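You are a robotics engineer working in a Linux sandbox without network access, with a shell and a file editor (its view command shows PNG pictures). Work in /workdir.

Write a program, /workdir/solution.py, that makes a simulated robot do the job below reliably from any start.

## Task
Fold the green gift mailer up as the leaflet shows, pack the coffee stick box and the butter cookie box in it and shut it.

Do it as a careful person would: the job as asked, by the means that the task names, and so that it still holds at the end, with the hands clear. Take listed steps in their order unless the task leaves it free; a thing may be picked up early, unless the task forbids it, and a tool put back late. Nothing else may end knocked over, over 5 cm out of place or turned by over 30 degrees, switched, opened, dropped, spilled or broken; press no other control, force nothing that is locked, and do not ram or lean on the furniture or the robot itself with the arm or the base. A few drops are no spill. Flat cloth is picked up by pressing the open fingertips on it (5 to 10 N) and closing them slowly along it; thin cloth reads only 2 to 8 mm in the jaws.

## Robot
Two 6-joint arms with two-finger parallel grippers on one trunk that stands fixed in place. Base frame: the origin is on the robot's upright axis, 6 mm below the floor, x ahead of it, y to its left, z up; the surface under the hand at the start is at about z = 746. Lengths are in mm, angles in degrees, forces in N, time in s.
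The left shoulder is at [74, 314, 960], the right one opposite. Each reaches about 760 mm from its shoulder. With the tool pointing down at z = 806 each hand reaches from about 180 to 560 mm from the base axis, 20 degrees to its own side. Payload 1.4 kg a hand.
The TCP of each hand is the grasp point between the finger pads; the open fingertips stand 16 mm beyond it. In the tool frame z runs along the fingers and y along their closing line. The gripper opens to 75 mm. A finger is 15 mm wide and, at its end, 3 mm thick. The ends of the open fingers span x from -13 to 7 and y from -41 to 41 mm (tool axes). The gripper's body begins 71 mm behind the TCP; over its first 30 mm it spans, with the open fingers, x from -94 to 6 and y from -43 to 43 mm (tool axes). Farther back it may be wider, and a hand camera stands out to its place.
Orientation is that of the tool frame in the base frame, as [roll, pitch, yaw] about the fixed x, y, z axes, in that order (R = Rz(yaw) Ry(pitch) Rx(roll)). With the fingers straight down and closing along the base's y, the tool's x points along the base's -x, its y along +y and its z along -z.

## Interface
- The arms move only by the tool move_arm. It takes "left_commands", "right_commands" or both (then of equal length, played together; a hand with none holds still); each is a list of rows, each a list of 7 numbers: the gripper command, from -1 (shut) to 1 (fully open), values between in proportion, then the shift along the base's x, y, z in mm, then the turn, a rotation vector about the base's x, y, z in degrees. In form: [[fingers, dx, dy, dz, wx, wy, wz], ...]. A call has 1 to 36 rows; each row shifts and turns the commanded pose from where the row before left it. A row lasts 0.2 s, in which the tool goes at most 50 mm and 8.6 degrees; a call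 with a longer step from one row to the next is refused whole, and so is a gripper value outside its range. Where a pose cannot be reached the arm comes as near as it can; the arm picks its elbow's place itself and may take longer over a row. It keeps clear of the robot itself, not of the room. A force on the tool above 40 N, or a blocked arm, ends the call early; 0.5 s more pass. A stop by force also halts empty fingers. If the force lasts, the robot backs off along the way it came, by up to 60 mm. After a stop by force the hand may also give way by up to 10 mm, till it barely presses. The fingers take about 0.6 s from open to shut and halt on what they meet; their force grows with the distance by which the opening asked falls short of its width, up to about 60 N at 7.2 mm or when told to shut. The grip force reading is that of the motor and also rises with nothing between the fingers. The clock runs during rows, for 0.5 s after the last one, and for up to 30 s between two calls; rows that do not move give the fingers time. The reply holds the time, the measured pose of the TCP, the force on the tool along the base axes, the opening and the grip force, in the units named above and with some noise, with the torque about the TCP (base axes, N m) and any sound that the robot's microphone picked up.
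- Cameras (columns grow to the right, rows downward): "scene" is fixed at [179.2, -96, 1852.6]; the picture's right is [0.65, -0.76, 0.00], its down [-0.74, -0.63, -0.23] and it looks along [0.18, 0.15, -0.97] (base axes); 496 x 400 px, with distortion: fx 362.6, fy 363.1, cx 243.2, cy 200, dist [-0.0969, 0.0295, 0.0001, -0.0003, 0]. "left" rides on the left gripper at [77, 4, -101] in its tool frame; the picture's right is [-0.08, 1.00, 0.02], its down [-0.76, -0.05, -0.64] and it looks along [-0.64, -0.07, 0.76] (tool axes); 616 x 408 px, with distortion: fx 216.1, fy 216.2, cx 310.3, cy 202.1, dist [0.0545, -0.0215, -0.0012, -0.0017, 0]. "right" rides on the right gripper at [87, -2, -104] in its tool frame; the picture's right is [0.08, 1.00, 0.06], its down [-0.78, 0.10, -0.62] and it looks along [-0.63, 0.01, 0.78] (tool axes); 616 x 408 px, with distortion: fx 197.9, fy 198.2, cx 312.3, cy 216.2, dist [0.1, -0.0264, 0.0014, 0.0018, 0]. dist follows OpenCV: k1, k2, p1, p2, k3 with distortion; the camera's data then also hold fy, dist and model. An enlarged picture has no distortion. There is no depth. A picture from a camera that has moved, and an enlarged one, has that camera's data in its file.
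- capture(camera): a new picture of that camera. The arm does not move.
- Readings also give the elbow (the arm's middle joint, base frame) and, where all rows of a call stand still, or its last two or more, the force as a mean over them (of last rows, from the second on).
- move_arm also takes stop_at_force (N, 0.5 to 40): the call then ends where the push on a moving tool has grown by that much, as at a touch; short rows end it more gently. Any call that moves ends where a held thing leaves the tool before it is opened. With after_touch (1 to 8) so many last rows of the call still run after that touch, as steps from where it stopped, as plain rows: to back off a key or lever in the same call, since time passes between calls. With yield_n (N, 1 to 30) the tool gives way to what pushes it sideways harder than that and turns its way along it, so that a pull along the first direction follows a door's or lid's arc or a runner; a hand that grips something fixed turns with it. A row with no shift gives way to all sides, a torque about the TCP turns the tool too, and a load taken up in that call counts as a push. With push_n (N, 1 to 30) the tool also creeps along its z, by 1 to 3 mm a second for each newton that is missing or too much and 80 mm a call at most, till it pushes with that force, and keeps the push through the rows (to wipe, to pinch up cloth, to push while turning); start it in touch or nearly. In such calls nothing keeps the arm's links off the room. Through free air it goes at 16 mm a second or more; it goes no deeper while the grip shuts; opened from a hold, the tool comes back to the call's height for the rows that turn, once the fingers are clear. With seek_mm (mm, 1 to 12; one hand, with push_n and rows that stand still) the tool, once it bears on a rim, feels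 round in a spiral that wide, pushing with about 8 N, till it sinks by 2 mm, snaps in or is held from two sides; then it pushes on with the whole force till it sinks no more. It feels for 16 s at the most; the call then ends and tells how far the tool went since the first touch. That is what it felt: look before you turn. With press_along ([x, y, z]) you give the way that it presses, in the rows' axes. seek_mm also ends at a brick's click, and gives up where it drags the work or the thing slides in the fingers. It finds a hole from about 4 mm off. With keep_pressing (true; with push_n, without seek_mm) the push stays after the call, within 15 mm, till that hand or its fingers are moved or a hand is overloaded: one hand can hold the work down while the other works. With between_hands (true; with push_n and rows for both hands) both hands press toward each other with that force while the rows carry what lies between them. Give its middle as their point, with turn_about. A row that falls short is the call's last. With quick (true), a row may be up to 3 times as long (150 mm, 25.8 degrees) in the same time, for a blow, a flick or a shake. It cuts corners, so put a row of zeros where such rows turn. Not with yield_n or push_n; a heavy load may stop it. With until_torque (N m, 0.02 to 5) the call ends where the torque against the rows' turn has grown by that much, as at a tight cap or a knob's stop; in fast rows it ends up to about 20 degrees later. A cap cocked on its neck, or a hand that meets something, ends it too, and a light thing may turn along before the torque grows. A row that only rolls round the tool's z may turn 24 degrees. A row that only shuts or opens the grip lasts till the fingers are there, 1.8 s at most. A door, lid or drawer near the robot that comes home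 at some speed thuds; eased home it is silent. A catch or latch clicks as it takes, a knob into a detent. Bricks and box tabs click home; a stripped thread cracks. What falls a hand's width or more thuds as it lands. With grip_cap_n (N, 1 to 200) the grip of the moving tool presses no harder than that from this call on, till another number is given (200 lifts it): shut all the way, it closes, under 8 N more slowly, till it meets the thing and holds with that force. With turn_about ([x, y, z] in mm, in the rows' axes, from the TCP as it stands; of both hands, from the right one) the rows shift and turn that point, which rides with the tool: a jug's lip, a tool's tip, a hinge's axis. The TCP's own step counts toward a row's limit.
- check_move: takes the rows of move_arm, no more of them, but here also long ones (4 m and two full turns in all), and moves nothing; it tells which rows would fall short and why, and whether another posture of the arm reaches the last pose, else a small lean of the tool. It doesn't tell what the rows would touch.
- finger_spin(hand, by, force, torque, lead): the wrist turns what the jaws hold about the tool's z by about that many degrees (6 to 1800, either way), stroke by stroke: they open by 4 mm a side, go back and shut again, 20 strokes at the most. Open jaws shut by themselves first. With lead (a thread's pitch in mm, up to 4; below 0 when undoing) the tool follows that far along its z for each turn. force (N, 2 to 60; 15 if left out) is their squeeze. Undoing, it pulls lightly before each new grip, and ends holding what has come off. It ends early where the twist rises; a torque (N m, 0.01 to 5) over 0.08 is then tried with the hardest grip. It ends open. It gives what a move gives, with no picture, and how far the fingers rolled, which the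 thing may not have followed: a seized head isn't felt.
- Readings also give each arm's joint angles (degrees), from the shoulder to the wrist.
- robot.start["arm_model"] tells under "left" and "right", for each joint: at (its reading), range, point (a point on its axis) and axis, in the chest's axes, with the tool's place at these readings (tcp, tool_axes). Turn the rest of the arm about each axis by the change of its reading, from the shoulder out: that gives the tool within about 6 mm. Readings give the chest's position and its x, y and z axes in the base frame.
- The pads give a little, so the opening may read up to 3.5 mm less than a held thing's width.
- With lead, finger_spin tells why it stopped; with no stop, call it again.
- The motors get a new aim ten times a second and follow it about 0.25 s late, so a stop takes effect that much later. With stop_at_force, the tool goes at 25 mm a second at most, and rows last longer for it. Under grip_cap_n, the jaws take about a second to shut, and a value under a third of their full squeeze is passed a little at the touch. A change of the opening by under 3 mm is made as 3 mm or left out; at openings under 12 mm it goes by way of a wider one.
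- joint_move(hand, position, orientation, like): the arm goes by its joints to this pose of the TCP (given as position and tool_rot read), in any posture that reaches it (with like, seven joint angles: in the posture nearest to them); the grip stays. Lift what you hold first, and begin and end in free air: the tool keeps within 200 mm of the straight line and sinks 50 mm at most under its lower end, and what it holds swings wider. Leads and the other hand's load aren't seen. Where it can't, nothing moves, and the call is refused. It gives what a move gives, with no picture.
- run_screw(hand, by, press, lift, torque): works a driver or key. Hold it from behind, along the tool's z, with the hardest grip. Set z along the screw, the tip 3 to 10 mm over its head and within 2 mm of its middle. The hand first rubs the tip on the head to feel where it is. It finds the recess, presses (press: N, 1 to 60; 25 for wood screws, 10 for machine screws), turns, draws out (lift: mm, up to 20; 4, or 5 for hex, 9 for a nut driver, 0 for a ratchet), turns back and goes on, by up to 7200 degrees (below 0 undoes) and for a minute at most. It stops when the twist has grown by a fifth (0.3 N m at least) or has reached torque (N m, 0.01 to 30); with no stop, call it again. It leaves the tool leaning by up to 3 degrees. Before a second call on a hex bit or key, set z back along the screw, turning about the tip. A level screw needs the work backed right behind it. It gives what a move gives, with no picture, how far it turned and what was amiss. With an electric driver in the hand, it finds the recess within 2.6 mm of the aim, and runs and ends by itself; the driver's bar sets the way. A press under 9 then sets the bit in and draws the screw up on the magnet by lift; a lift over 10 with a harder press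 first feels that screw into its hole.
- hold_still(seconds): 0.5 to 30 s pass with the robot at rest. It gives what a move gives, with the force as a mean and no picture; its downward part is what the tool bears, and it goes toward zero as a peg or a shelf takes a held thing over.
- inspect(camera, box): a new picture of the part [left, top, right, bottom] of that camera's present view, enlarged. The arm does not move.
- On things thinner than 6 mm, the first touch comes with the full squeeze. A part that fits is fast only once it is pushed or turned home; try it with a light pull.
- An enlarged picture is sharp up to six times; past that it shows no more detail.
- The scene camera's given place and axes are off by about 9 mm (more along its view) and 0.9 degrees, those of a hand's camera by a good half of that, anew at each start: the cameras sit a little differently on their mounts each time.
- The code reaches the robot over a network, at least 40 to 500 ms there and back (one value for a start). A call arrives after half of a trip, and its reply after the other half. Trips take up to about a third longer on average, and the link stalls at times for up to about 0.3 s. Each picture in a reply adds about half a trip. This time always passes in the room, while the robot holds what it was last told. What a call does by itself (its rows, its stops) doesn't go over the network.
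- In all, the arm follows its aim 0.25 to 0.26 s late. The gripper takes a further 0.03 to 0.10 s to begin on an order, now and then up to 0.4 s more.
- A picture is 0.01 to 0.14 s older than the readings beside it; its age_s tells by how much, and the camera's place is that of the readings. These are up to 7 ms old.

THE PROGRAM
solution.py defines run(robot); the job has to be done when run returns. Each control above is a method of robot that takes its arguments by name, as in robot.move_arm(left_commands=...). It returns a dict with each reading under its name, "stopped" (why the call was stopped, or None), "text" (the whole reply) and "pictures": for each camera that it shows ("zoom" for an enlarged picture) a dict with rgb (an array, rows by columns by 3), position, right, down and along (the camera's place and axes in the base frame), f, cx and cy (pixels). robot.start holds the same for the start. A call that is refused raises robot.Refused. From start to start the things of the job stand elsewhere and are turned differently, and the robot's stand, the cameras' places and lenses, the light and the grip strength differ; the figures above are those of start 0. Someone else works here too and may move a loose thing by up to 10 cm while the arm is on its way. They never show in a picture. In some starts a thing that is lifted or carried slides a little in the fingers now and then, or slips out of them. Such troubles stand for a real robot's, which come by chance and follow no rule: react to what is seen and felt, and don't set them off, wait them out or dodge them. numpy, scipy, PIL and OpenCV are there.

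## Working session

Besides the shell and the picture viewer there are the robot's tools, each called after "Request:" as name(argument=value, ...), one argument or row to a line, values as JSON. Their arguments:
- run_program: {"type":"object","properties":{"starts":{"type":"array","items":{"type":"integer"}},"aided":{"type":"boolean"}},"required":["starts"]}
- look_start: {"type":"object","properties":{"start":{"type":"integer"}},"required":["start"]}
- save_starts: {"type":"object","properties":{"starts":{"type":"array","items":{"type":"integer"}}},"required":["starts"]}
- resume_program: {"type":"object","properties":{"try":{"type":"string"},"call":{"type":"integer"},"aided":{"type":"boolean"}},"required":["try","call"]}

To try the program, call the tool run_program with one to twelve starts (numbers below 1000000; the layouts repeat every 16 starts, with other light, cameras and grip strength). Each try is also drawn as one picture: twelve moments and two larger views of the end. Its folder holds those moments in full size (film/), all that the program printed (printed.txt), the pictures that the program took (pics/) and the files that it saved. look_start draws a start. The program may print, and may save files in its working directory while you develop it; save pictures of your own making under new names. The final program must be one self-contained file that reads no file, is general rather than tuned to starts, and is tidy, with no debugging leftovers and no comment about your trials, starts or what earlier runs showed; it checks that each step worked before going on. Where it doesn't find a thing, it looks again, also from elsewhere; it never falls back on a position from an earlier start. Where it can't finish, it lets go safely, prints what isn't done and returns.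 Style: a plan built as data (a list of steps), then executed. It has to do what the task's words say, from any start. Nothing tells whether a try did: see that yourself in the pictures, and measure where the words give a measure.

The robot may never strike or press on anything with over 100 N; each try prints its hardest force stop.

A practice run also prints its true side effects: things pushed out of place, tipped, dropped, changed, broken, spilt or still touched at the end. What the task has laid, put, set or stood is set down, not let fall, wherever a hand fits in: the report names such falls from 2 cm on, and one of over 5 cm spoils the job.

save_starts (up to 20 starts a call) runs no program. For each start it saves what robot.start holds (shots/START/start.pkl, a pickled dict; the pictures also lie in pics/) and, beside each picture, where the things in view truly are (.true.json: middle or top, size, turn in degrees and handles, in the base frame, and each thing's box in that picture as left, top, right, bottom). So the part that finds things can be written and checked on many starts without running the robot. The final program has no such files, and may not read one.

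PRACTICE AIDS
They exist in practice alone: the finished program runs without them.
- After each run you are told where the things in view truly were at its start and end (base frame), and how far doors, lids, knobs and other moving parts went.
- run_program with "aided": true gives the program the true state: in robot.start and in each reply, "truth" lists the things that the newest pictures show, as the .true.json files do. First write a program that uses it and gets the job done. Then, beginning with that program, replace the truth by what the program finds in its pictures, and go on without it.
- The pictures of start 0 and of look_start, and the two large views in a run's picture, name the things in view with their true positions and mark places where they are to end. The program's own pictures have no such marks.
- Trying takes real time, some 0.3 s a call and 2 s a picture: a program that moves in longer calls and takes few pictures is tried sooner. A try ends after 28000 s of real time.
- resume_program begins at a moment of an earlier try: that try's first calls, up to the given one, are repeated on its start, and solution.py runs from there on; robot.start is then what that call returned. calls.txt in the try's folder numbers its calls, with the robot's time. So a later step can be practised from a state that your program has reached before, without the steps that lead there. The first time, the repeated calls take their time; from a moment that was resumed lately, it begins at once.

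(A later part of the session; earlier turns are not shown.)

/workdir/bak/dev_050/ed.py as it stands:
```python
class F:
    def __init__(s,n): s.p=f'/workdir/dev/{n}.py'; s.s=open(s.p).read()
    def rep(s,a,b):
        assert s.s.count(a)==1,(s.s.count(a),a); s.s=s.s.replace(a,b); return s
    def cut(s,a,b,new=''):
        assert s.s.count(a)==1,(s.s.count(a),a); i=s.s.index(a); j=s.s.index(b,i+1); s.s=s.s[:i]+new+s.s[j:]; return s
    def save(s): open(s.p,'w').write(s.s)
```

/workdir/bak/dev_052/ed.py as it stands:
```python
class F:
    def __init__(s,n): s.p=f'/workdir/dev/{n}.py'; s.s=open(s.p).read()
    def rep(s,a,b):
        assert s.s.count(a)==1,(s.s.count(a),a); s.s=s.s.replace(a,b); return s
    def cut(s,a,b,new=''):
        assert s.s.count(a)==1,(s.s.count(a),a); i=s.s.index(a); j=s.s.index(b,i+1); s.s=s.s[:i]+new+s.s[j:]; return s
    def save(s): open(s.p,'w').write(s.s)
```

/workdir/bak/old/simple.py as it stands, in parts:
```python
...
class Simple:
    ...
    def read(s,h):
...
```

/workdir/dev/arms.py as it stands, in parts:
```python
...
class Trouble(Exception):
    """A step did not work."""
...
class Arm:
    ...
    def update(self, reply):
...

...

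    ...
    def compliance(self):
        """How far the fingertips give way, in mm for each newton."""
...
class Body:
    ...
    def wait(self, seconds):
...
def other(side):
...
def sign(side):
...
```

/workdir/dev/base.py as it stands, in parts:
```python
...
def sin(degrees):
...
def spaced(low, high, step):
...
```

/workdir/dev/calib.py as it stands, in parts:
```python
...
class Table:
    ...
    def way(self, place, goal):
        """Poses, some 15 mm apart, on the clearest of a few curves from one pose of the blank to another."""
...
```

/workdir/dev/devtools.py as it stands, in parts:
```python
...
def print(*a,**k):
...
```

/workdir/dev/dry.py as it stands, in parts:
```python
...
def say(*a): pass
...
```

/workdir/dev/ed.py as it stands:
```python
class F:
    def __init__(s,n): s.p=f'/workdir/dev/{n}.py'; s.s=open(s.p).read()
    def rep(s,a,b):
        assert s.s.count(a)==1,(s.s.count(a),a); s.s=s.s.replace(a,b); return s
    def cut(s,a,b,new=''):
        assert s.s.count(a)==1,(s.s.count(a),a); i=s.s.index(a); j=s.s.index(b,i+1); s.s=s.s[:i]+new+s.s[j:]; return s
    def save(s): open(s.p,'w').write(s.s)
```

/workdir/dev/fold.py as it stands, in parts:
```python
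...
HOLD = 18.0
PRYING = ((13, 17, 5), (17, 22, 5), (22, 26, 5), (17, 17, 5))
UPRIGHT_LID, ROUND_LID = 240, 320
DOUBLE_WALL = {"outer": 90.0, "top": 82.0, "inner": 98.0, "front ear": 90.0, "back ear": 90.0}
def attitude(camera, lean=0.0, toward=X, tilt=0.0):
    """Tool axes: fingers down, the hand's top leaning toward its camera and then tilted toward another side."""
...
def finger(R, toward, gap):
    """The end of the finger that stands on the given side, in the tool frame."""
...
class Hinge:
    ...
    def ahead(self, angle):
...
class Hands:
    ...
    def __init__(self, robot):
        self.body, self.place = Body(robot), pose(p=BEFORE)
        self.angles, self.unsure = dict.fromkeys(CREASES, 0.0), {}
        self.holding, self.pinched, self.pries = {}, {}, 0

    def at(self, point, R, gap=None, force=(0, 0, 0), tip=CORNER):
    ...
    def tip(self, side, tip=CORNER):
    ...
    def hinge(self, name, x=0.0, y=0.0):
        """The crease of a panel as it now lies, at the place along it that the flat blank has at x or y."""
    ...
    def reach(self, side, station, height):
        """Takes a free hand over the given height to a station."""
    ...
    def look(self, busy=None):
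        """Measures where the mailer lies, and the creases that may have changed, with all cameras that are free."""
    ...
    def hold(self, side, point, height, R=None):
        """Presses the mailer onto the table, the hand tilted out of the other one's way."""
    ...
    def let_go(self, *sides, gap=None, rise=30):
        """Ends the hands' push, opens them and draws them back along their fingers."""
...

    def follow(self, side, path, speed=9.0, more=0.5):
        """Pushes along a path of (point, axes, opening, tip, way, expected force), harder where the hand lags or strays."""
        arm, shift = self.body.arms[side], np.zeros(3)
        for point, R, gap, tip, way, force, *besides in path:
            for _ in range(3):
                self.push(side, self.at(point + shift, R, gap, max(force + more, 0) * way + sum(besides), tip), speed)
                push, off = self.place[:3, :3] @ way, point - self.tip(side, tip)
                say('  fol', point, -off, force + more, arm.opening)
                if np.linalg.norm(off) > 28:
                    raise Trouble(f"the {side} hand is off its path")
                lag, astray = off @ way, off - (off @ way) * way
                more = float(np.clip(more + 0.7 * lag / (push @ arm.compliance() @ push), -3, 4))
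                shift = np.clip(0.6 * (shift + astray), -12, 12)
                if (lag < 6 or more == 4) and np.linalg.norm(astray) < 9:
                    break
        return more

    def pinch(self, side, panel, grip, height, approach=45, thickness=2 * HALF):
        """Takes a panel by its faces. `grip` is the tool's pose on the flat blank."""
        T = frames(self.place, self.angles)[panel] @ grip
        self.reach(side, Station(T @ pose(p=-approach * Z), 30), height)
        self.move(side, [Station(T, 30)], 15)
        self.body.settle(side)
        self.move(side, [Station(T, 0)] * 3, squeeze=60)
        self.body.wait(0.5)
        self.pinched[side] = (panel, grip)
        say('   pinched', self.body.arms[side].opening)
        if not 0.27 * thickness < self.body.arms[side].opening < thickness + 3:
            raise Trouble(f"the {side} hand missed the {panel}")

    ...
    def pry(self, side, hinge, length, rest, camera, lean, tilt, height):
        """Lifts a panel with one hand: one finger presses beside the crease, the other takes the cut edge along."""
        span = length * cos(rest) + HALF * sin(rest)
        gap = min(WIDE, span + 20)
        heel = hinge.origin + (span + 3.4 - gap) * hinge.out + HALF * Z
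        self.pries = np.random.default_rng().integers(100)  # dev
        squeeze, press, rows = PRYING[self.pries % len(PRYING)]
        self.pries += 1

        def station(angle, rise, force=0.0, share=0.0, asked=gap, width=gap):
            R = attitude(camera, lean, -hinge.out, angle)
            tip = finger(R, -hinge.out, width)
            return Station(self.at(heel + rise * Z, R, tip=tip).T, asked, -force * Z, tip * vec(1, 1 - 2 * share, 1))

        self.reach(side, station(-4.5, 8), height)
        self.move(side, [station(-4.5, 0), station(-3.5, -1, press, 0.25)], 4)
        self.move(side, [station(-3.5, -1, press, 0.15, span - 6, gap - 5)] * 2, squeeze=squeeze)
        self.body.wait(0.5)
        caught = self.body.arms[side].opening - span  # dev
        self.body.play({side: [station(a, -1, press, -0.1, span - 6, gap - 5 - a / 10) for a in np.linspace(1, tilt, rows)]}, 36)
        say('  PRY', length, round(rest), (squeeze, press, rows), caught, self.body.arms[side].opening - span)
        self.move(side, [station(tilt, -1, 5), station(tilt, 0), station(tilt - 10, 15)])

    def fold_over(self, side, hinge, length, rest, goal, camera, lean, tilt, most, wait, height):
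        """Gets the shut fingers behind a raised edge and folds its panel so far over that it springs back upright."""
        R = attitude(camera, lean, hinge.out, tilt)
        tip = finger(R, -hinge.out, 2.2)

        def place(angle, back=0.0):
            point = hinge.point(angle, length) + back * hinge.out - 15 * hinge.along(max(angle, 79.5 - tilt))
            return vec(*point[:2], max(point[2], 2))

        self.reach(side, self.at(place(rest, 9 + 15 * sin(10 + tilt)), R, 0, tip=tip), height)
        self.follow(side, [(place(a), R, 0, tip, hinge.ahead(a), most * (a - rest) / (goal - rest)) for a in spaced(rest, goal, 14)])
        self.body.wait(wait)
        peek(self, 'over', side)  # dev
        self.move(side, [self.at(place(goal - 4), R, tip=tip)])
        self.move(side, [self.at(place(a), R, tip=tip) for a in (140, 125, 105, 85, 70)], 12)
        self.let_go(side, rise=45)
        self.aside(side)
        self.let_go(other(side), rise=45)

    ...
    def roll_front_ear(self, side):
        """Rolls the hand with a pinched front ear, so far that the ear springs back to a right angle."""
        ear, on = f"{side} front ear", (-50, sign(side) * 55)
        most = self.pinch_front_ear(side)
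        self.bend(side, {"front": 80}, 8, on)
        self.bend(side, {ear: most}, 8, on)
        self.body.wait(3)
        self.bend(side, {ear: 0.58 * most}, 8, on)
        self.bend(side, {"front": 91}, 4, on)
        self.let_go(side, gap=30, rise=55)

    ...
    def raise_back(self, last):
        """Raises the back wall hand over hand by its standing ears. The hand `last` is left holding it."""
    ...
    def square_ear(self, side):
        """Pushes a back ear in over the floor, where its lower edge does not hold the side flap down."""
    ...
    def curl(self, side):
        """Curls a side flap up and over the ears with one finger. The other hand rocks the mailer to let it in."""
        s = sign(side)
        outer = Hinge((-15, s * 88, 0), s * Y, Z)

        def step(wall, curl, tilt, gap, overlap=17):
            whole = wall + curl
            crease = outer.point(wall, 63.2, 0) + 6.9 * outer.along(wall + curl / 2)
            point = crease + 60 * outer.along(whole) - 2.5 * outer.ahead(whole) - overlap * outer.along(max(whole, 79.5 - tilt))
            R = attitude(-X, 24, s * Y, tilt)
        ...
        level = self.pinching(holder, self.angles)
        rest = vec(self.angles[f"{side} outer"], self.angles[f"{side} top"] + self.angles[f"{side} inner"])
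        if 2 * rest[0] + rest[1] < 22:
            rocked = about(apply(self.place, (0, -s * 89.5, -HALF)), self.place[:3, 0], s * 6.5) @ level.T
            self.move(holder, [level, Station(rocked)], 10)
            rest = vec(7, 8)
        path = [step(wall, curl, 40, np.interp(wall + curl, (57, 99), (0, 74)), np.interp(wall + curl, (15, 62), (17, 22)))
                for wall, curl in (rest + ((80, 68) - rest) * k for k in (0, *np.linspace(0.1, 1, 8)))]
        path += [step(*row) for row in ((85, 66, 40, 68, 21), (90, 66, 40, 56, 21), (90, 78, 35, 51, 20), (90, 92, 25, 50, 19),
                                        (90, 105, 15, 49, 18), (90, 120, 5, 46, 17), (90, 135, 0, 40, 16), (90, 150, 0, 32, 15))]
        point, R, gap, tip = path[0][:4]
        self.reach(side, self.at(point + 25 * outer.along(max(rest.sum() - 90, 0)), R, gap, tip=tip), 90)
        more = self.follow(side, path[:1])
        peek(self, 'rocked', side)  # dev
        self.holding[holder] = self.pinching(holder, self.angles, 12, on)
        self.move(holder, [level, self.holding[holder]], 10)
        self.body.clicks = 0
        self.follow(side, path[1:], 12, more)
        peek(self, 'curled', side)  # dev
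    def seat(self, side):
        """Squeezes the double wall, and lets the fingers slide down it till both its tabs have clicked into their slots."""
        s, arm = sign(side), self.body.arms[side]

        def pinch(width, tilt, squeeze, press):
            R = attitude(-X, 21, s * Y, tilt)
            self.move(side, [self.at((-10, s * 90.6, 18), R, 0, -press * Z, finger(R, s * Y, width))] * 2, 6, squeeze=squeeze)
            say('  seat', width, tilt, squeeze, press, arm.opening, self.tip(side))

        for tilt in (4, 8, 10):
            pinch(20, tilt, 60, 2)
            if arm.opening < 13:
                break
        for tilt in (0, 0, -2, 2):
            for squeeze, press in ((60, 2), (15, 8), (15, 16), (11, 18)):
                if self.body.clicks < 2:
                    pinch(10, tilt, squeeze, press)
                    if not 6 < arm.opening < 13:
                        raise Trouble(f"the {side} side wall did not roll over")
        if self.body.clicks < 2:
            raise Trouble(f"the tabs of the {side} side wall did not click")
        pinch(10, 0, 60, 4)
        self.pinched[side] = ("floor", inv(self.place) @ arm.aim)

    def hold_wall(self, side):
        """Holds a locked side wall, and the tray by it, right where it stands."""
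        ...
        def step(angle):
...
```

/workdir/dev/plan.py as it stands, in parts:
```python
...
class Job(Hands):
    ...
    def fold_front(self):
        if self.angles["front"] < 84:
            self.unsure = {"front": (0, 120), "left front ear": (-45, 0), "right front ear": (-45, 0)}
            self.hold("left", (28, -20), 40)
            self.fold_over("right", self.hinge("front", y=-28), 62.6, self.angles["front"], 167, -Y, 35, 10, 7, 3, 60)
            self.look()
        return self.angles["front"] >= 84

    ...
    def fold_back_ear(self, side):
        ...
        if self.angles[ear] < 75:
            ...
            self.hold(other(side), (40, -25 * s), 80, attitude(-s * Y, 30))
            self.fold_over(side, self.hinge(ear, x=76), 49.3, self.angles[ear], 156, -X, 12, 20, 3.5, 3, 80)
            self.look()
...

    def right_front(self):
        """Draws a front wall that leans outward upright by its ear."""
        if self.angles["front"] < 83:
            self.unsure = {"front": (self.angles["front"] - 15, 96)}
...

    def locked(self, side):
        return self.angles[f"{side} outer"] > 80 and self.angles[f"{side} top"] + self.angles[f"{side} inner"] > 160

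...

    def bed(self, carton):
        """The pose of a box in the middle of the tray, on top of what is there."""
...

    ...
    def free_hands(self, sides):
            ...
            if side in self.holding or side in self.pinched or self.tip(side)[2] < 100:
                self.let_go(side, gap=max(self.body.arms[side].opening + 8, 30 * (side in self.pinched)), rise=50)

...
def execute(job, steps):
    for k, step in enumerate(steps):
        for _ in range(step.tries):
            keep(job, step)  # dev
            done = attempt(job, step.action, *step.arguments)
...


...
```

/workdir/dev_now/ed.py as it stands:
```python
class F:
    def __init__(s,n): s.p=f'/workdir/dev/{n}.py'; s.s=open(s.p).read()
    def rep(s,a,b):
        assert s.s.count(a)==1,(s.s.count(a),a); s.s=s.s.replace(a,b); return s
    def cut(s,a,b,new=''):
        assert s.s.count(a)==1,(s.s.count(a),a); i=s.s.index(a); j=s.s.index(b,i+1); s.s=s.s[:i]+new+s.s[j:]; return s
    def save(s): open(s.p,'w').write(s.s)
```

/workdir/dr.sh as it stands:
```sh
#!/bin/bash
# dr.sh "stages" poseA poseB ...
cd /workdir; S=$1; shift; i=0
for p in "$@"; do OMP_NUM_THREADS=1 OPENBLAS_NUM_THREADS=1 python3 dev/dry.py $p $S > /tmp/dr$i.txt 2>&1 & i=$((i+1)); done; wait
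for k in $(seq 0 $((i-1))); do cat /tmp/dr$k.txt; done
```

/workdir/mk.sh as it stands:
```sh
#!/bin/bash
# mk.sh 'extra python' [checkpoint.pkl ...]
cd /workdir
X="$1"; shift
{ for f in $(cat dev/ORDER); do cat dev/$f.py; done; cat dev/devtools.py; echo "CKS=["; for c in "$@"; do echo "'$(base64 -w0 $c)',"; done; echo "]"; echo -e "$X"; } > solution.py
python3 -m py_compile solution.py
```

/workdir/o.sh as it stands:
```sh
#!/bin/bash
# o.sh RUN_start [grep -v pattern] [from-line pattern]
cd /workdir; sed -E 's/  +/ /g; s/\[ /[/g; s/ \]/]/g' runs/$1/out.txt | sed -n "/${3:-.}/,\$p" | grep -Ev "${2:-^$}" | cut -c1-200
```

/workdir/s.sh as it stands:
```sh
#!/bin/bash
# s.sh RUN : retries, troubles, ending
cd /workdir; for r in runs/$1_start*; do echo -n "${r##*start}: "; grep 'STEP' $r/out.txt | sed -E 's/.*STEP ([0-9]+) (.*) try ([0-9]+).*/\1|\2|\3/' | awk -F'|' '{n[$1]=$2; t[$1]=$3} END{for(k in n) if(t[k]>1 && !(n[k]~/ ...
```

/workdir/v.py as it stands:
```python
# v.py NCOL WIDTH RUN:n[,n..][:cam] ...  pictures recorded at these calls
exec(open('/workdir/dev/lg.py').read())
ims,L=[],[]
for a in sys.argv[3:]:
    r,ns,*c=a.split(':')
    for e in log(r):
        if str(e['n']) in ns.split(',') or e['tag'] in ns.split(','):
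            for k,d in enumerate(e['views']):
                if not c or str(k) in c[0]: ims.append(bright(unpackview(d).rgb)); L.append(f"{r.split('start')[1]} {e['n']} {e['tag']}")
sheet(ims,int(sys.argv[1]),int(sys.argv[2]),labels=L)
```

```bash
cd /workdir && for s in 52 56 61; do echo == $s; ./o.sh 052_start$s 'xxxx' 'squared' | sed '/STEP/q' | cut -c1-170; done
```

```text
== 52
[552] squared [14.1 89.4 31.7]
[561] fol [-15. 203. 11.3] [3.1 4.4 2.2] 0.69 0.0
[563] PEEK rocked moved [1.7 -3.1 10. -0.5] tilt 6 Router=6
[566] fol [-15. 195.5 32.6] [2.6 5. 0.6] 0.62 0.0
[568] fol [-15. 181.3 55.9] [2.5 4.1 0.2] 1.19 0.0
[569] fol [-15. 165.4 72.1] [-0.4 -2.5 1.4] 1.88 9.4
[570] fol [-15. 147.3 85.6] [-2.9 -1.1 0.4] 1.61 39.9
[571] fol [-15. 127. 94.4] [-1.6 -1.1 1.5] 1.59 69.9
[572] fol [-15. 105.7 98.1] [0.5 1.2 0.5] 1.56 73.9
[573] fol [-15. 84.7 96.8] [-1. 1.4 -0.2] 2.3 73.9
[574] fol [-15. 65.3 90.8] [-2.4 6.3 -6.] 3.02 73.7
[575] fol [-15. 57.4 90.1] [-2.5 8.1 -7.6] 2.11 67.4
[576] fol [-15. 57.4 90.1] [-2.9 5.1 -7.1] 0.72 67.4
[577] fol [-15. 49.6 87.1] [-0.6 6.1 -4.9] -1.05 55.9
[578] fol [-15. 45.1 79.3] [1.5 1.6 0.8] -0.9 50.8
[579] fol [-15. 42. 69.1] [3.6 0.5 6.3] -0.42 50.6
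[580] fol [-15. 42. 69.1] [3.4 0.7 5.2] 0.98 50.8
[581] fol [-15. 41.3 58.9] [14.7 8.1 10.3] 2.3 47.5
[582] fol [-15. 41.3 58.9] [13.8 9.5 8.6] 4.84 47.5
[583] fol [-15. 41.3 58.9] [13.7 10. 7.9] 6.44 47.5
[584] fol [-15. 43.5 47.3] [25.1 12.7 14.9] 6.62 46.8
[584] TROUBLE the left hand is off its path
[587] PEEK trouble moved [5.4 -19.4 1. 2.] tilt 0 Lbe=88 Louter=75 Ltop=94 Linner=10 Rbe=76
[593] LOOK 0.71 moved [6.9 -20.1 1.4] err [0.5 -0.7 0. 0.] back 87/88 Louter 50/nan Ltop 53/52 Linner 0/1
[594] STEP 21 raise and lock the left side wall try 2 time 730.7 real 954
== 56
[583] squared [13.7 89.2 31.2]
[592] fol [-15. 203. 11.3] [1.9 1.5 0.8] 0.69 0.0
[594] PEEK rocked moved [-1.9 0.1 10. 1.1] tilt 6 Router=6
[597] fol [-15. 195.5 32.6] [2. 4.1 -1.] 0.79 0.0
[599] fol [-15. 181.3 55.9] [2.9 2.1 0.1] 1.46 0.0
[600] fol [-15. 165.4 72.1] [0.9 -1.9 1.4] 1.88 9.9
[601] fol [-15. 147.3 85.6] [-1.5 -0.8 -0.4] 1.74 40.1
[602] fol [-15. 127. 94.4] [-1.7 0. -0.1] 1.82 70.1
[603] fol [-15. 105.7 98.1] [-1.2 0.9 -1.4] 2.04 74.3
[604] fol [-15. 84.7 96.8] [-2.1 2.5 -3.7] 2.35 74.3
[605] fol [-15. 65.3 90.8] [-1.1 9.5 -7.7] 2.33 73.9
[606] fol [-15. 65.3 90.8] [-1.2 6. -8.1] 1.82 73.9
[607] fol [-15. 65.3 90.8] [-2.1 4.5 -7.6] 0.53 73.9
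[608] fol [-15. 57.4 90.1] [-0.1 2.6 -4.1] -0.87 67.8
[609] fol [-15. 49.6 87.1] [2.7 1.6 -0.4] -1.05 55.9
[610] fol [-15. 45.1 79.3] [4.4 0.7 3.] -0.83 50.7
[611] fol [-15. 42. 69.1] [8.2 3.2 5.9] -0.07 50.5
[612] fol [-15. 41.3 58.9] [19.2 13.3 12.7] 0.98 50.2
[613] fol [-15. 41.3 58.9] [18.1 14. 7.4] 3.05 50.2
[614] fol [-15. 41.3 58.9] [17.5 14.1 5.7] 4.3 50.2
[615] fol [-15. 43.5 47.3] [30.7 10.1 17.1] 5.46 46.4
[615] TROUBLE the left hand is off its path
[618] PEEK trouble moved [9.9 -5.8 3. -3.5] tilt 2 Lfe=89 Lbe=88 Louter=79 Ltop=91 Linner=15
[624] LOOK 0.23 moved [-6. 25.1 -5.8] err [5.3 -10. -16. -1.5] tilt 9 back 83/89 Louter 39/34 Ltop -3/14 Linner -2/-0 Rbe 70/62! Router -0/7!
[624] LOOK 0.24 moved [-5.9 25.5 -5.7] err [5.3 -9.6 -16. -1.4] tilt 9 back 84/89 Louter 36/34 Ltop 8/14 Linner -3/-0 Rbe 70/62! Router -0/7!
[627] LOOK 0.16 moved [-16.3 12.4 -9.5] err [10.4 -66.7 -46. -7.] tilt 16 back 82/85 Louter 50/27 Ltop 6/10 Linner 3/-0 Rbe 70/57! Router -0/6!
[627] LOOK 0.2 moved [-12. 41.1 -9.2] err [14.7 -38. -46. -6.7] tilt 16 back 82/85 Louter 54/27 Ltop 0/10 Linner 0/-0 Rbe 70/57! Router -0/6!
[630] LOOK 0.17 moved [4.1 66. -14.1] err [21.7 -17.9 -47. -6.9] tilt 15 back 84/87 Louter 59/13 Ltop 2/17 Linner 2/5 Rbe 70/52!
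[630] LOOK 0.14 moved [3.2 62. -14.4] err [20.8 -22. -47. -7.2] tilt 15 back 86/87 Louter 58/13 Ltop 2/17 Linner 1/5 Rbe 70/52!
[630] TROUBLE the mailer cannot be made out
[633] PEEK trouble moved [-17.6 84. 47. -7.2] tilt 15 Lfe=89 Louter=13 Ltop=17 Linner=5 Rbe=52 Router=3
[634] STEP 21 raise and lock the left side wall try 2 time 894.2 real 1167
== 61
[564] squared [13.6 88.4 31.2]
[571] fol [-15. 203. 11.3] [-0.2 3. -0.4] 0.69 0.0
[573] PEEK rocked moved [2.4 -1.1 9. 1.3] tilt 6 Router=6
[576] fol [-15. 195.5 32.6] [0.7 3.2 -1.] 1.06 0.0
[578] fol [-15. 181.3 55.9] [1.8 0.6 0.] 1.64 0.0
[579] fol [-15. 165.4 72.1] [0. -2.2 0.7] 1.91 9.7
[580] fol [-15. 147.3 85.6] [-1.1 -0.9 -0.3] 1.79 40.2
[581] fol [-15. 127. 94.4] [-1.5 -0. 1.] 1.85 69.9
[582] fol [-15. 105.7 98.1] [-2.9 0.8 -1.7] 2.08 74.0
[583] fol [-15. 84.7 96.8] [-2.6 1.8 -2.6] 2.32 74.0
[584] fol [-15. 65.3 90.8] [-2.3 9. -8.8] 2.4 73.7
[585] fol [-15. 65.3 90.8] [-0.4 3.5 -5.9] 1.5 73.7
[586] fol [-15. 57.4 90.1] [-0.1 8.6 -6.] 0.5 67.5
[587] fol [-15. 57.4 90.1] [-0.1 7.5 -6.4] 0.16 67.5
[588] fol [-15. 57.4 90.1] [-1.2 6.3 -6.3] -0.45 67.5
[589] fol [-15. 49.6 87.1] [-0.2 2.9 -1.5] -1.05 56.2
[590] fol [-15. 45.1 79.3] [1.9 0.4 3.] -0.9 51.0
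[591] fol [-15. 42. 69.1] [4.5 0.6 7.3] -0.14 51.0
[592] fol [-15. 42. 69.1] [4.5 0.8 6.9] 1.0 51.0
[593] fol [-15. 42. 69.1] [4.2 1.5 5.3] 2.08 51.0
[594] fol [-15. 41.3 58.9] [9.4 11.8 9.8] 3.07 47.8
[595] fol [-15. 41.3 58.9] [11.1 12.5 7.9] 4.78 47.5
[596] fol [-15. 41.3 58.9] [11. 12.7 6.6] 6.15 47.5
[597] fol [-15. 43.5 47.3] [24.1 14.3 14.1] 6.62 47.2
[597] TROUBLE the left hand is off its path
[600] PEEK trouble moved [5.4 -16.8 0. 3.2] tilt 0 Lbe=89 Louter=72 Ltop=95 Linner=10 Rfe=97 Rbe=78
[606] LOOK 0.59 moved [6. -16. 2.8] err [0.3 0.8 0. -0.3] back 87/88 Louter 65/nan Ltop 8/53 Linner 8/2 Rfe 91/97! Rbe 70/78!
[607] STEP 21 raise and lock the left side wall try 2 time 724.7 real 948
```

```bash
cd /workdir && cat > /tmp/g3.py <<'E'
import re,glob,sys,numpy as np
for r in sorted(sum([glob.glob('/workdir/runs/'+a) for a in sys.argv[1:]],[])):
    on=False;o=[]
    for l in open(r+'/out.txt'):
        if 'STEP' in l:
            if o: print(r[-2:],' '.join(o))
            o=[];on='fold the front wall' in l
        if not on: continue
        if ' fol ' in l:
            v=[float(x) for x in re.findall(r'-?\d+\.?\d*',l.split('fol')[1])]
            x,z=v[0]+v[3]+54,v[2]+v[5]
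            o.append(f"{np.degrees(np.arctan2(z,-x)):.0f}r{np.hypot(x,z):.0f}f{v[6]:.0f}")
        if 'PEEK' in l: o.append('|'+l.split('tilt')[1].strip()[2:])
        if 'LOOK' in l: o.append('| '+l.split(']')[-1].strip()[6:])
E
python3 /tmp/g3.py '052*'; grep -h 'PEEK curled' runs/052_start*/out.txt | sed -E 's/  +/ /g; s/PEEK curled//' | cut -c1-110 | grep Louter; ./o.sh 052_start52 'fol' 'right side wall' | sed '/try 2/q' | cut -c1-130 | grep -v seat;  ./o.sh 052_start52 'fol' 'right side wall' | grep seat | sed -n '1,9p;17,26p' | cut -c7-60
```

```text
49 9r59f0 16r57f1 17r57f3 17r56f3 29r53f5 54r51f6 99r51f7 103r51f5 111r51f5 121r51f4 132r51f4 137r49f3 143r48f4 145r48f7 147r48f9 151r47f11 |front=159 Lfe=-72 Rfe=-72 | 91/94 Lfe -37/-39 Rfe -37/-39
52 7r60f0 15r58f2 16r57f3 17r57f4 31r54f5 44r53f6 96r52f7 107r55f6 116r56f4 124r55f3 133r54f2 138r53f3 143r53f4 145r53f6 147r53f8 151r52f10 |front=159 Lfe=-72 Lbe=20 Rfe=-72 | 90/92 Lfe -36/-38 Rfe -36/-38
53 3r59f0 12r57f1 12r57f2 12r57f3 26r54f4 27r54f5 45r52f6 77r50f7 106r54f7 112r54f5 121r54f4 131r54f3 136r44f3 139r33f4 141r34f6 141r34f8 145r30f10 146r30f11 146r30f11 |front=143 Lfe=-18 Rfe=-18 | 82/85 Lfe -5/-6 Rfe -4/-6
53 77r46f0 96r49f2 111r50f2 122r47f3 134r45f3 144r41f3 158r41f3 159r44f3 177r38f4 177r39f4 177r40f4 |front=68 | 68/68 Lfe -3/-6 Rfe -6/-6
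53 69r47f0 85r47f1 96r48f2 108r49f2 120r48f2 130r46f3 139r45f3 143r37f4 145r37f6 146r37f8 149r21f10 |front=142 Lfe=-17 Rfe=-17 | 82/85 Lfe -4/-5 Rfe -4/-5
56 8r60f0 15r58f2 15r57f3 17r57f4 32r54f5 43r52f6 85r51f7 112r60f6 121r60f5 116r54f2 119r48f1 129r48f2 137r48f3 142r47f4 144r48f7 146r47f9 151r46f11 |front=159 Lfe=-70 Lbe=22 Rfe=-70 | 90/93 Lfe -35/-37 Rfe -35/-37
58 4r60f0 13r58f2 13r57f2 14r57f3 26r55f5 42r51f6 61r51f7 110r57f7 118r60f6 114r54f3 119r53f2 129r54f2 139r51f3 143r39f3 143r39f5 143r39f7 148r38f9 150r38f11 151r37f11 |front=145 Lfe=-24 Rfe=-24 | 83/86 Lfe -8/-10 Rfe -9/-10
58 77r45f0 100r50f2 113r50f2 123r47f2 134r45f2 145r42f2 161r40f3 162r43f3 177r39f4 178r39f4 178r39f4 |front=69 | 71/69 Lfe -3/-10 Rfe -10/-10
58 63r48f0 85r48f2 103r51f3 117r48f3 128r43f3 142r40f4 141r43f3 156r36f3 157r42f3 177r34f4 178r35f4 178r34f4 |Lfe=-7 | 71/69 Lfe -3/-7 Rfe -8/-7
61 5r59f0 14r58f1 15r58f2 15r57f3 27r56f4 30r55f5 45r54f6 89r54f7 108r57f6 114r56f5 123r56f4 130r46f3 136r46f3 140r45f4 143r45f7 145r45f9 150r45f11 |front=159 Lfe=-70 Rfe=-70 | 88/92 Lfe -34/-36 Rfe -33/-36
62 2r60f0 10r58f1 11r58f2 13r57f3 25r55f5 41r53f6 92r54f7 106r55f6 113r55f5 122r55f4 132r55f3 138r55f3 145r55f3 146r55f6 151r54f8 |front=158 Lfe=-68 Rfe=-68 | 90/93 Lfe -34/-36 Rfe -34/-36
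63 10r59f0 19r58f1 20r57f2 20r57f3 32r55f4 34r55f5 51r54f6 97r55f7 106r56f5 113r56f4 124r56f3 131r46f2 137r47f3 142r46f4 144r46f6 146r46f8 151r46f11 |front=159 Lfe=-72 Rfe=-72 | 89/92 Lfe -35/-38 Rfe -33/-38
67 11r59f0 18r57f1 18r57f2 19r56f3 33r54f5 50r53f6 96r54f7 110r57f6 118r57f4 125r56f3 131r43f2 136r44f3 141r43f4 144r44f7 145r44f8 150r42f11 |front=158 Lfe=-67 Rfe=-67 | 89/92 Lfe -30/-33 Rfe -31/-33
73 7r61f0 7r60f1 5r61f2 16r58f3 17r57f4 31r55f5 46r54f6 93r53f7 110r55f6 116r55f4 125r55f3 130r45f2 136r46f3 142r45f4 145r45f7 150r45f9 |front=158 Lfe=-69 Rfe=-69 | 89/92 Lfe -34/-36 Rfe -33/-36
76 9r60f0 17r58f1 18r58f2 18r58f3 30r56f5 42r54f6 74r53f7 114r62f7 |front=113 Rbe=17 | 66/63 Lfe -2/0 Rfe 1/0
76 60r49f0 80r47f2 92r47f2 106r47f3 118r47f4 130r47f4 136r47f4 142r47f6 145r47f9 150r45f11 |front=160 Lfe=-74 Rfe=-74 | 91/nan Lfe -38/-40 Rfe -38/-40
[626]  moved [-1.8 -9.4 0. 2.2] tilt 0 Lbe=90 Louter=89 Ltop=98 Linner=53
[623]  moved [ 0. -0.4 0. -0.6] tilt 0 Lbe=90 Louter=90 Ltop=99 Linner=49
[633]  moved [0.4 0.3 0. 1.9] tilt 0 Lbe=90 Louter=90 Ltop=99 Linner=43
[592]  moved [-1.2 -7.7 0. 2.3] tilt 0 Lfe=90 Lbe=90 Louter=89 Ltop=98 Linner=53
[588]  moved [ -4.8 -12.9 0. 5.8] tilt 0 Lbe=90 Louter=90 Ltop=99 Linner=56 Rfe=94 Rbe=76
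[620]  moved [-3.4 -5.5 0. 4. ] tilt 0 Lbe=90 Louter=90 Ltop=98 Linner=52 Rbe=74
[597]  moved [-4.4 -7.4 0. 4.3] tilt 0 Lbe=90 Louter=90 Ltop=98 Linner=52 Rbe=74
[684]  moved [-6. -6.8 0. 3.9] tilt 0 Lbe=90 Louter=90 Ltop=99 Linner=48 Rbe=74
[639] STEP 22 raise and lock the right side wall try 1 time 774.3 real 1058
[645] squared [11.1 -87.5 28.1]
[655] PEEK rocked moved [-1.6 5.5 11. 1.] tilt 6 
[677] PEEK curled moved [-1.4 7.7 0. 1.5] tilt 0 Rbe=90 Router=90 Rtop=99 Rinner=48
[705] TROUBLE the tabs of the right side wall did not click
[708] PEEK trouble moved [-0.7 7.7 0. 1.6] tilt 0 Rbe=90 Router=90 Rtop=72 Rinner=108
[717] LOOK 0.64 moved [0.8 5.5 2.] err [0.7 1. 0. 0.2] back 90/nan Rbe 70/90! Router 91/90 Rtop 70/75 Rinner 105/104
[718] STEP 22 raise and lock the right side wall try 2 time 851.6 real 1244
seat 20 4 60 2 16.0 [-13.8 -75.4 29.3]
seat 20 8 60 2 13.9 [-13.5 -76.5 29.6]
seat 20 10 60 2 13.2 [-13.7 -76.6 29.7]
seat 10 0 60 2 11.5 [-14.4 -75.8 29.]
seat 10 0 15 8 8.8 [-14.2 -78.7 28.2]
seat 10 0 15 16 8.8 [-15.2 -79. 27.1]
seat 10 0 11 18 8.8 [-16.2 -79.5 26.1]
seat 10 0 60 2 8.8 [-13.4 -78.7 28.7]
seat 10 0 15 8 8.8 [-14.1 -78.8 27.8]
seat 10 2 15 8 9.0 [-13.8 -78.6 27.5]
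seat 10 2 15 16 9.0 [-15.4 -79.1 25.9]
seat 10 2 11 18 9.0 [-16.4 -79.7 25.2]
```

```bash
cd /workdir && for s in 52 63; do grep -E 'click|STEP (2[1-9]|3)' runs/052_start$s/out.txt | cut -c1-70 | sed -E 's/ time.*//' | tr '\n' ';' ; echo; done; for r in runs/052_start*; do echo -n "${r##*start}: "; grep -E 'seat|click|curled' $r/out.txt | sed -E 's/.*curled.*/\n   /; s/.*click, click.*/CC/; s/.*NOTE.*click.*/C/; s/.*seat ([0-9]+) (-?[0-9]+) ([0-9]+) ([0-9]+) ([0-9.]+) .* ([0-9.]+) *\]/\3,\4:\5z\6/' | head -22 | tr '\n' ' '; echo; done | cut -c1-330
```

```text
[46] STEP 3 get to know the left arm try 1;[499] STEP 21 raise and lock the left side wall try 1;[594] STEP 21 raise and lock the left side wall try 2;[630] NOTE None {'heard': 'click, click'};[639] STEP 22 raise and lock the right side wall try 1;[705] TROUBLE the tabs of the right side wall did not click;[718] STEP 22 raise and lock the right side wall try 2;[723] STEP 23 straighten the tray try 1;[740] STEP 24 pack the coffee box try 1;[779] STEP 25 pack the cookie box try 1;[817] STEP 26 straighten the full tray try 1;[818] STEP 27 fold the lid's left wing try 1;[849] STEP 28 fold the lid's right wing try 1;[884] STEP 29 fold the tuck flap try 1;[890] NOTE None {'heard': 'click, click'};[903] STEP 30 shut the lid try 1;[945] STEP 31 take the hands away try 1;
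[40] STEP 3 get to know the left arm try 1;[500] STEP 21 raise and lock the left side wall try 1;[603] NOTE None {'heard': 'click, click'};[611] STEP 22 raise and lock the right side wall try 1;[655] NOTE None {'heard': 'click, click'};[664] STEP 23 straighten the tray try 1;[674] STEP 24 pack the coffee box try 1;[712] STEP 25 pack the cookie box try 1;[752] STEP 26 straighten the full tray try 1;[753] STEP 27 fold the lid's left wing try 1;[781] STEP 28 fold the lid's right wing try 1;[814] STEP 29 fold the tuck flap try 1;[832] STEP 30 shut the lid try 1;[873] STEP 31 take the hands away try 1;
49:      60,2:13.6z28.7 60,2:12.4z29.1 60,2:10.9z28.3 15,8:10.9z27.7 15,16:10.8z26.7 11,18:11.6z18.2 60,2:8.9z18.7 15,8:9.2z18. 15,16:9.2z17. CC 11,18:9.5z14.7 60,4:9.0z16.5      60,2:14.6z29.1 60,2:12.4z29.2 60,2:8.6z28.7 15,8:9.0z27.4 CC 15,16:9.1z25.3 
52:      60,2:16.0z26.1 60,2:12.4z26.1 60,2:8.6z25.4 15,8:9.0z25.3 CC 15,16:9.2z23. 60,4:8.6z23.4      60,2:16.0z29.3 60,2:13.9z29.6 60,2:13.2z29.7 60,2:11.5z29. 15,8:8.8z28.2 15,16:8.8z27.1 11,18:8.8z26.1 60,2:8.8z28.7 15,8:8.8z27.8 15,16:8.6z26.9 11,18:8.6z26.4 
53: 
56: 
58: 
61:      60,2:14.0z30.3 60,2:11.9z30.3 60,2:8.6z29.1 15,8:9.2z28.3 CC 15,16:9.2z26.7 60,4:8.6z28.2      60,2:8.9z21.5 60,2:8.4z21. 15,8:8.9z20.9 CC 15,16:9.2z19.7 60,4:8.6z20.1 
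62:      60,2:13.9z25.4 60,2:11.5z25.5 60,2:8.8z24.8 15,8:9.2z23.9 CC 15,16:9.2z22.1 60,4:8.8z23.8      60,2:15.7z29.6 60,2:13.1z29.8 60,2:12.6z29.9 60,2:8.5z29.3 15,8:8.8z28.4 CC 15,16:9.2z26.4 60,4:8.6z27.5 
63:      60,2:13.6z28.8 60,2:11.9z29. 60,2:9.4z28.5 15,8:9.8z27.6 15,16:9.8z26.5 11,18:10.1z23.4 60,2:9.1z25.1 15,8:9.4z24.2 15,16:9.4z22.3 CC 11,18:9.8z18.7 60,4:9.1z20.7      60,2:15.7z26.7 60,2:12.9z27. 60,2:8.8z25.9 15,8:9.1z25.5 CC 15,16:9.1z25.3 
67:      60,2:13.4z29.2 60,2:11.5z29.5 60,2:9.1z28.8 15,8:9.1z27.6 CC 15,16:9.4z25.2 60,4:9.1z27.2      60,2:13.9z28. 60,2:11.5z28.2 60,2:8.6z27.6 15,8:8.9z26.8 CC 15,16:9.1z24.3 60,4:8.6z25.4 
73:      60,2:11.2z27.3 60,2:9.5z27.2 15,8:9.2z26.6 15,16:9.2z24.9 CC 11,18:9.7z22.9 60,4:8.8z23.6      60,2:15.6z30.1 60,2:13.2z30.5 60,2:12.8z30.6 60,2:11.7z29.8 15,8:11.7z29.2 15,16:11.7z28.3 11,18:11.9z23.8 60,2:8.6z24.6 15,8:8.8z24.2 15,16:9.0z22.8 CC 
76:      60,2:14.8z27.5 60,2:12.6z28. 60,2:8.8z27.4 15,8:9.2z26.1 CC 15,16:9.3z23.8 60,4:8.8z25.9      60,2:16.8z27.8 60,2:13.8z27.9 60,2:13.3z27.9 60,2:8.5z27. 15,8:9.0z26.5 CC 15,16:9.2z24.2 60,4:8.7z24.9 
```

```bash
cd /workdir && for r in runs/052_start*; do echo -n "${r##*start}: "; grep -A1 PRY $r/out.txt | sed -E 's/.*PRY ([0-9]+)\.[0-9] ([0-9]+) \(([0-9]+), ([0-9]+).*/\1:\3,\4/; s/.*LOOK.*\] (tilt [0-9] )?[A-Za-z]+ ([-0-9]+\/[-0-9a-z]+).*/>\2;/' | grep -v '^--' | tr '\n' ' '; echo; done; grep -h -E 'PEEK tucked' runs/052_start*/out.txt | sed -E 's/  +/ /g' | cut -c1-120; grep -h BOX runs/052_start*/out.txt | awk '{printf "%s:%s ", $3,$4}'; echo; grep -h LOOK runs/052_start*/out.txt | awk '{print $3}' | sort -n | head -24 | tr '\n' ' '
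```

```text
49: 49:17,22 >18/18; 49:13,17 >24/23; 62:22,26 >15/nan; 62:17,17 >24/nan; 
52: 49:13,17 >25/20; 49:22,26 >19/16; 62:22,26 >14/11; 62:17,22 >23/20; 
53: 49:17,22 >18/17; 49:17,17 >19/18; 62:17,17 >2/2; 62:17,22 >17/14; 
56: 49:13,17 >26/22; 49:17,22 >21/20; 62:17,22 >16/13; 62:13,17 >25/21; 
58: 49:17,17 >20/19; 49:17,22 >17/16; 62:17,17 >3/3; 62:22,26 >19/16; 
61: 49:22,26 >15/15; 49:13,17 >20/20; 62:17,17 >19/15; 
62: 49:22,26 >21/20; 49:17,22 >20/20; 62:17,17 >17/15; 
63: 49:13,17 >20/20; 49:13,17 >23/22; 62:22,26 >16/12; 62:13,17 >23/20; 
67: 49:22,26 >16/15; 49:17,17 >20/19; 62:22,26 >15/12; 62:17,22 >25/22; 
73: 49:17,22 >23/22; 49:17,17 >25/24; 62:22,26 >15/12; 62:13,17 >24/21; 
76: 49:17,22 >17/17; 49:17,17 >21/17; 62:17,17 >14/nan; 62:17,17 >23/nan; 
[892] PEEK tucked moved [-1.3 -0.8 0. -0.2] tilt 0 lid=60 tuck=121
[927] PEEK tucked moved [-1.3 -0.9 0. 0.2] tilt 0 lid=59 tuck=119
[890] PEEK tucked moved [-0.6 0.1 0. -0.1] tilt 0 lid=63 tuck=117
[851] PEEK tucked moved [ 0.5 -1. 0. -0. ] tilt 0 lid=66 tuck=111
[855] PEEK tucked moved [-1. -0.5 0. -0.1] tilt 0 lid=61 tuck=118 Rtop=92 Rinner=89
[884] PEEK tucked moved [-0.7 -0.4 0. 0. ] tilt 0 lid=62 tuck=114
[860] PEEK tucked moved [-1.3 -0.9 0. -0.4] tilt 0 lid=65 tuck=116
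[940] PEEK tucked moved [-1.4 -1.1 0. -0.3] tilt 0 lid=62 tuck=116
butter:0.67 butter:0.66 coffee:0.41 coffee:0.81 butter:0.63 butter:0.77 coffee:0.62 coffee:0.82 butter:0.6 butter:0.79 coffee:0.61 coffee:0.65 butter:0.58 butter:0.58 coffee:0.51 coffee:0.62 coffee:0.55 coffee:0.81 butter:0.52 butter:0.73 butter:0.39 butter:0.48 coffee:0.72 coffee:0.81 butter:0.46 butter:0.69 coffee:0.66 coffee:0.84 butter:0.6 butter:0.73 coffee:0.54 coffee:0.67 butter:0.53 butter:0.61 coffee:0.67 coffee:0.83 butter:0.47 butter:0.73 coffee:0.46 coffee:0.52 coffee:0.43 coffee:0.86 butter:0.48 butter:0.7 butter:0.54 butter:0.56 coffee:0.47 coffee:0.77 butter:0.42 butter:0.69 
0.14 0.16 0.17 0.2 0.23 0.24 0.57 0.57 0.58 0.58 0.59 0.6 0.62 0.62 0.62 0.63 0.63 0.63 0.63 0.63 0.64 0.64 0.65 0.65 
```

```bash
cd /workdir && cat > /tmp/e1.py <<'E'
exec(open('/workdir/dev/ed.py').read())
f=F('fold')
f.rep('PRYING = ((13, 17, 5), (17, 22, 5), (22, 26, 5), (17, 17, 5))\n','')
f.rep('self.holding, self.pinched, self.pries = {}, {}, 0','self.holding, self.pinched, self.retries = {}, {}, 0')
f.cut('''        self.pries = np.random''','''
        def station(angle, rise, force=0.0''','''        squeeze, press = ((13, 17), (17, 22))[self.retries % 2]
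''')
f.rep('np.linspace(1, tilt, rows)','np.linspace(1, tilt, 5)').rep('(squeeze, press, rows), caught','(squeeze, press), caught')
f.cut('''    def follow(self''','''    def pinch(self''','''    def follow(self, side, path, speed=9.0, more=0.5):
        """Pushes along a path of (point, axes, opening, tip, way, expected force, other forces), harder where the hand lags."""
        arm = self.body.arms[side]
        for point, R, gap, tip, way, force, *besides in path:
            for _ in range(3):
                self.push(side, self.at(point, R, gap, max(force + more, 0) * way + sum(besides), tip), speed)
                push, off = self.place[:3, :3] @ way, point - self.tip(side, tip)
                say('  fol', point, -off, force + more, arm.opening)
                lag = off @ way
                if np.linalg.norm(off - min(lag, 0) * way) > 30:
                    raise Trouble(f"the {side} hand is off its path")
                more = float(np.clip(more + 0.7 * lag / (push @ arm.compliance() @ push), -3, 4))
                if lag < 6 or more == 4:
                    break
        return more

''')
f.rep('''        self.reach(side, self.at(place(rest, 9 + 15 * sin(10 + tilt)), R, 0, tip=tip), height)
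        self.follow(side, [(place(a), R, 0, tip, hinge.ahead(a), most * (a - rest) / (goal - rest)) for a in spaced(rest, goal, 14)])
''','''        def way(angle):
            """The push is aimed inward where the hand may jump ahead, and no steeper than the panel gets."""
            return hinge.ahead(np.interp(angle, (0, 50, 70, 105, 130, 150), (0, 50, 85, 117, 130, 150)))

        self.reach(side, self.at(place(rest, 9 + 15 * sin(10 + tilt)), R, 0, tip=tip), 80)
        self.follow(side, [(place(a), R, 0, tip, way(a), most * (a - rest) / (goal - rest)) for a in spaced(rest, goal, 14)])
''')
f.rep('camera, lean, tilt, most, wait, height):','camera, lean, tilt, most):').rep('self.body.wait(wait)','self.body.wait(3)')
f.cut('''        path += [step(*row) for row in ((85, 66''','''        point, R, gap, tip = path[0][:4]''','''        path += [(*step(*row), -s * inward * Y) for inward, *row in (
            (1.5, 85, 64, 40, 62, 21), (3, 90, 62, 40, 48, 21), (3.5, 90, 72, 38, 46, 21), (3.5, 90, 82, 32, 46, 20),
            (3.5, 90, 93, 25, 46, 19), (3.5, 90, 105, 15, 45, 18), (3, 90, 120, 5, 42, 17), (2, 90, 135, 0, 38, 16),
            (1, 90, 150, 0, 32, 15))]
''')
f.rep('''        """Curls a side flap up and over the ears with one finger. The other hand rocks the mailer to let it in."""''',
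'''        """Curls a side flap up and over the ears with one finger, while the other one pushes its outer wall upright.

        The other hand rocks the mailer to let the fingers under the flap."""''')
f.rep('for tilt in (0, 0, -2, 2):','for tilt in (0, 0, -2):').rep('if not 6 < arm.opening < 13:','if not 6 < arm.opening < 15:')
f.save()
p=F('plan')
p.rep('167, -Y, 35, 10, 7, 3, 60)','167, -Y, 35, 10, 7)').rep('156, -X, 12, 20, 3.5, 3, 80)','156, -X, 12, 20, 3.5)')
p.rep('if self.angles["front"] < 84:','if self.angles["front"] < 82:').rep('return self.angles["front"] >= 84','return self.angles["front"] >= 82')
p.rep('if self.angles["front"] < 83:','if self.angles["front"] < 82:')
p.cut('''    def locked(self''','''    def bed(self''','''    def rolled(self, side):
        return self.angles[f"{side} outer"] > 80 and self.angles[f"{side} top"] + self.angles[f"{side} inner"] > 168

    def fold_side(self, side):
        """Raises a side wall, rolls it over the ears and locks it, while the other hand holds the mailer."""
        s, holder = sign(side), other(side)
        if self.rolled(side):
            self.hold(side, (-5, s * 84, 65.3), 90, attitude(-X, 26, s * Y, 20))
            self.let_go(side)
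        else:
            if self.rolled(holder):
                self.hold_wall(holder)
            else:
                self.raise_back(holder)
            self.unsure = {"back": (30, 96), f"{side} outer": (0, 96), f"{side} top": (0, 84), f"{side} inner": (0, 108)}
            if self.angles[f"{side} outer"] < 15:
                self.square_ear(side)
            self.curl(side)
            self.seat(side)
        if holder in self.pinched:
            self.let_go(holder, gap=30, rise=60)
        self.angles.update({f"{side} {name}": angle for name, angle in DOUBLE_WALL.items()}, front=90.0, back=90.0)
        self.unsure = {"lid": (-9, 15)}
        return self.look()

''')
p.rep('30 * (side in self.pinched)), rise=50)','30 * (side in self.pinched)), rise=max(160 - self.tip(side)[2], 50))')
p.rep('''        for _ in range(step.tries):
''','''        for job.retries in range(step.tries):
''')
p.save()
E
python3 /tmp/e1.py; ./dr.sh "bp front fe be slide side" 392,0,0 362,20,6; python3 v.py 4 380 052_start49:909:12 052_start52:944:12 052_start62:868:12 052_start76:957:12
```

```text
(392, 0, 0)
  side: card 0 (l:follow/curl fing-left front ear)
  side: card 0 (l:hold_wall/fold_side rail-lid)
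(362, 20, 6)
  fe: base 2 (l:bend/roll_front_ear)
  side: card 0 (l:follow/curl fing-left front ear)
  side: hands 4 (r:follow/curl); card 0 (l:hold_wall/fold_side rail-lid)
```

View /workdir/pics/m.png

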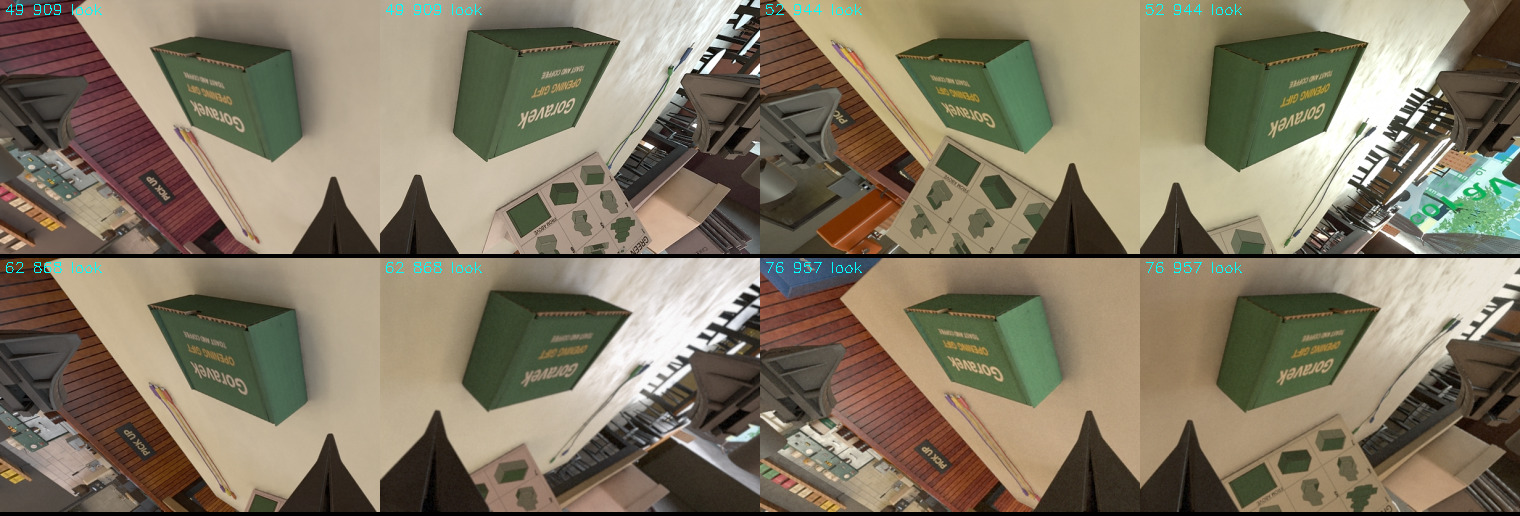

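```bash
cd /workdir && python3 - <<'E'
exec(open('/workdir/dev/ed.py').read())
p=F('plan')
p.rep('''        for job.retries in range(step.tries):
''','''        for retries in range(step.tries):
            job.retries = retries
''').save()
E
./mk.sh 'MAX_TROUBLE=5' && cp -r dev bak/dev_053
```

```text
(no output)
```

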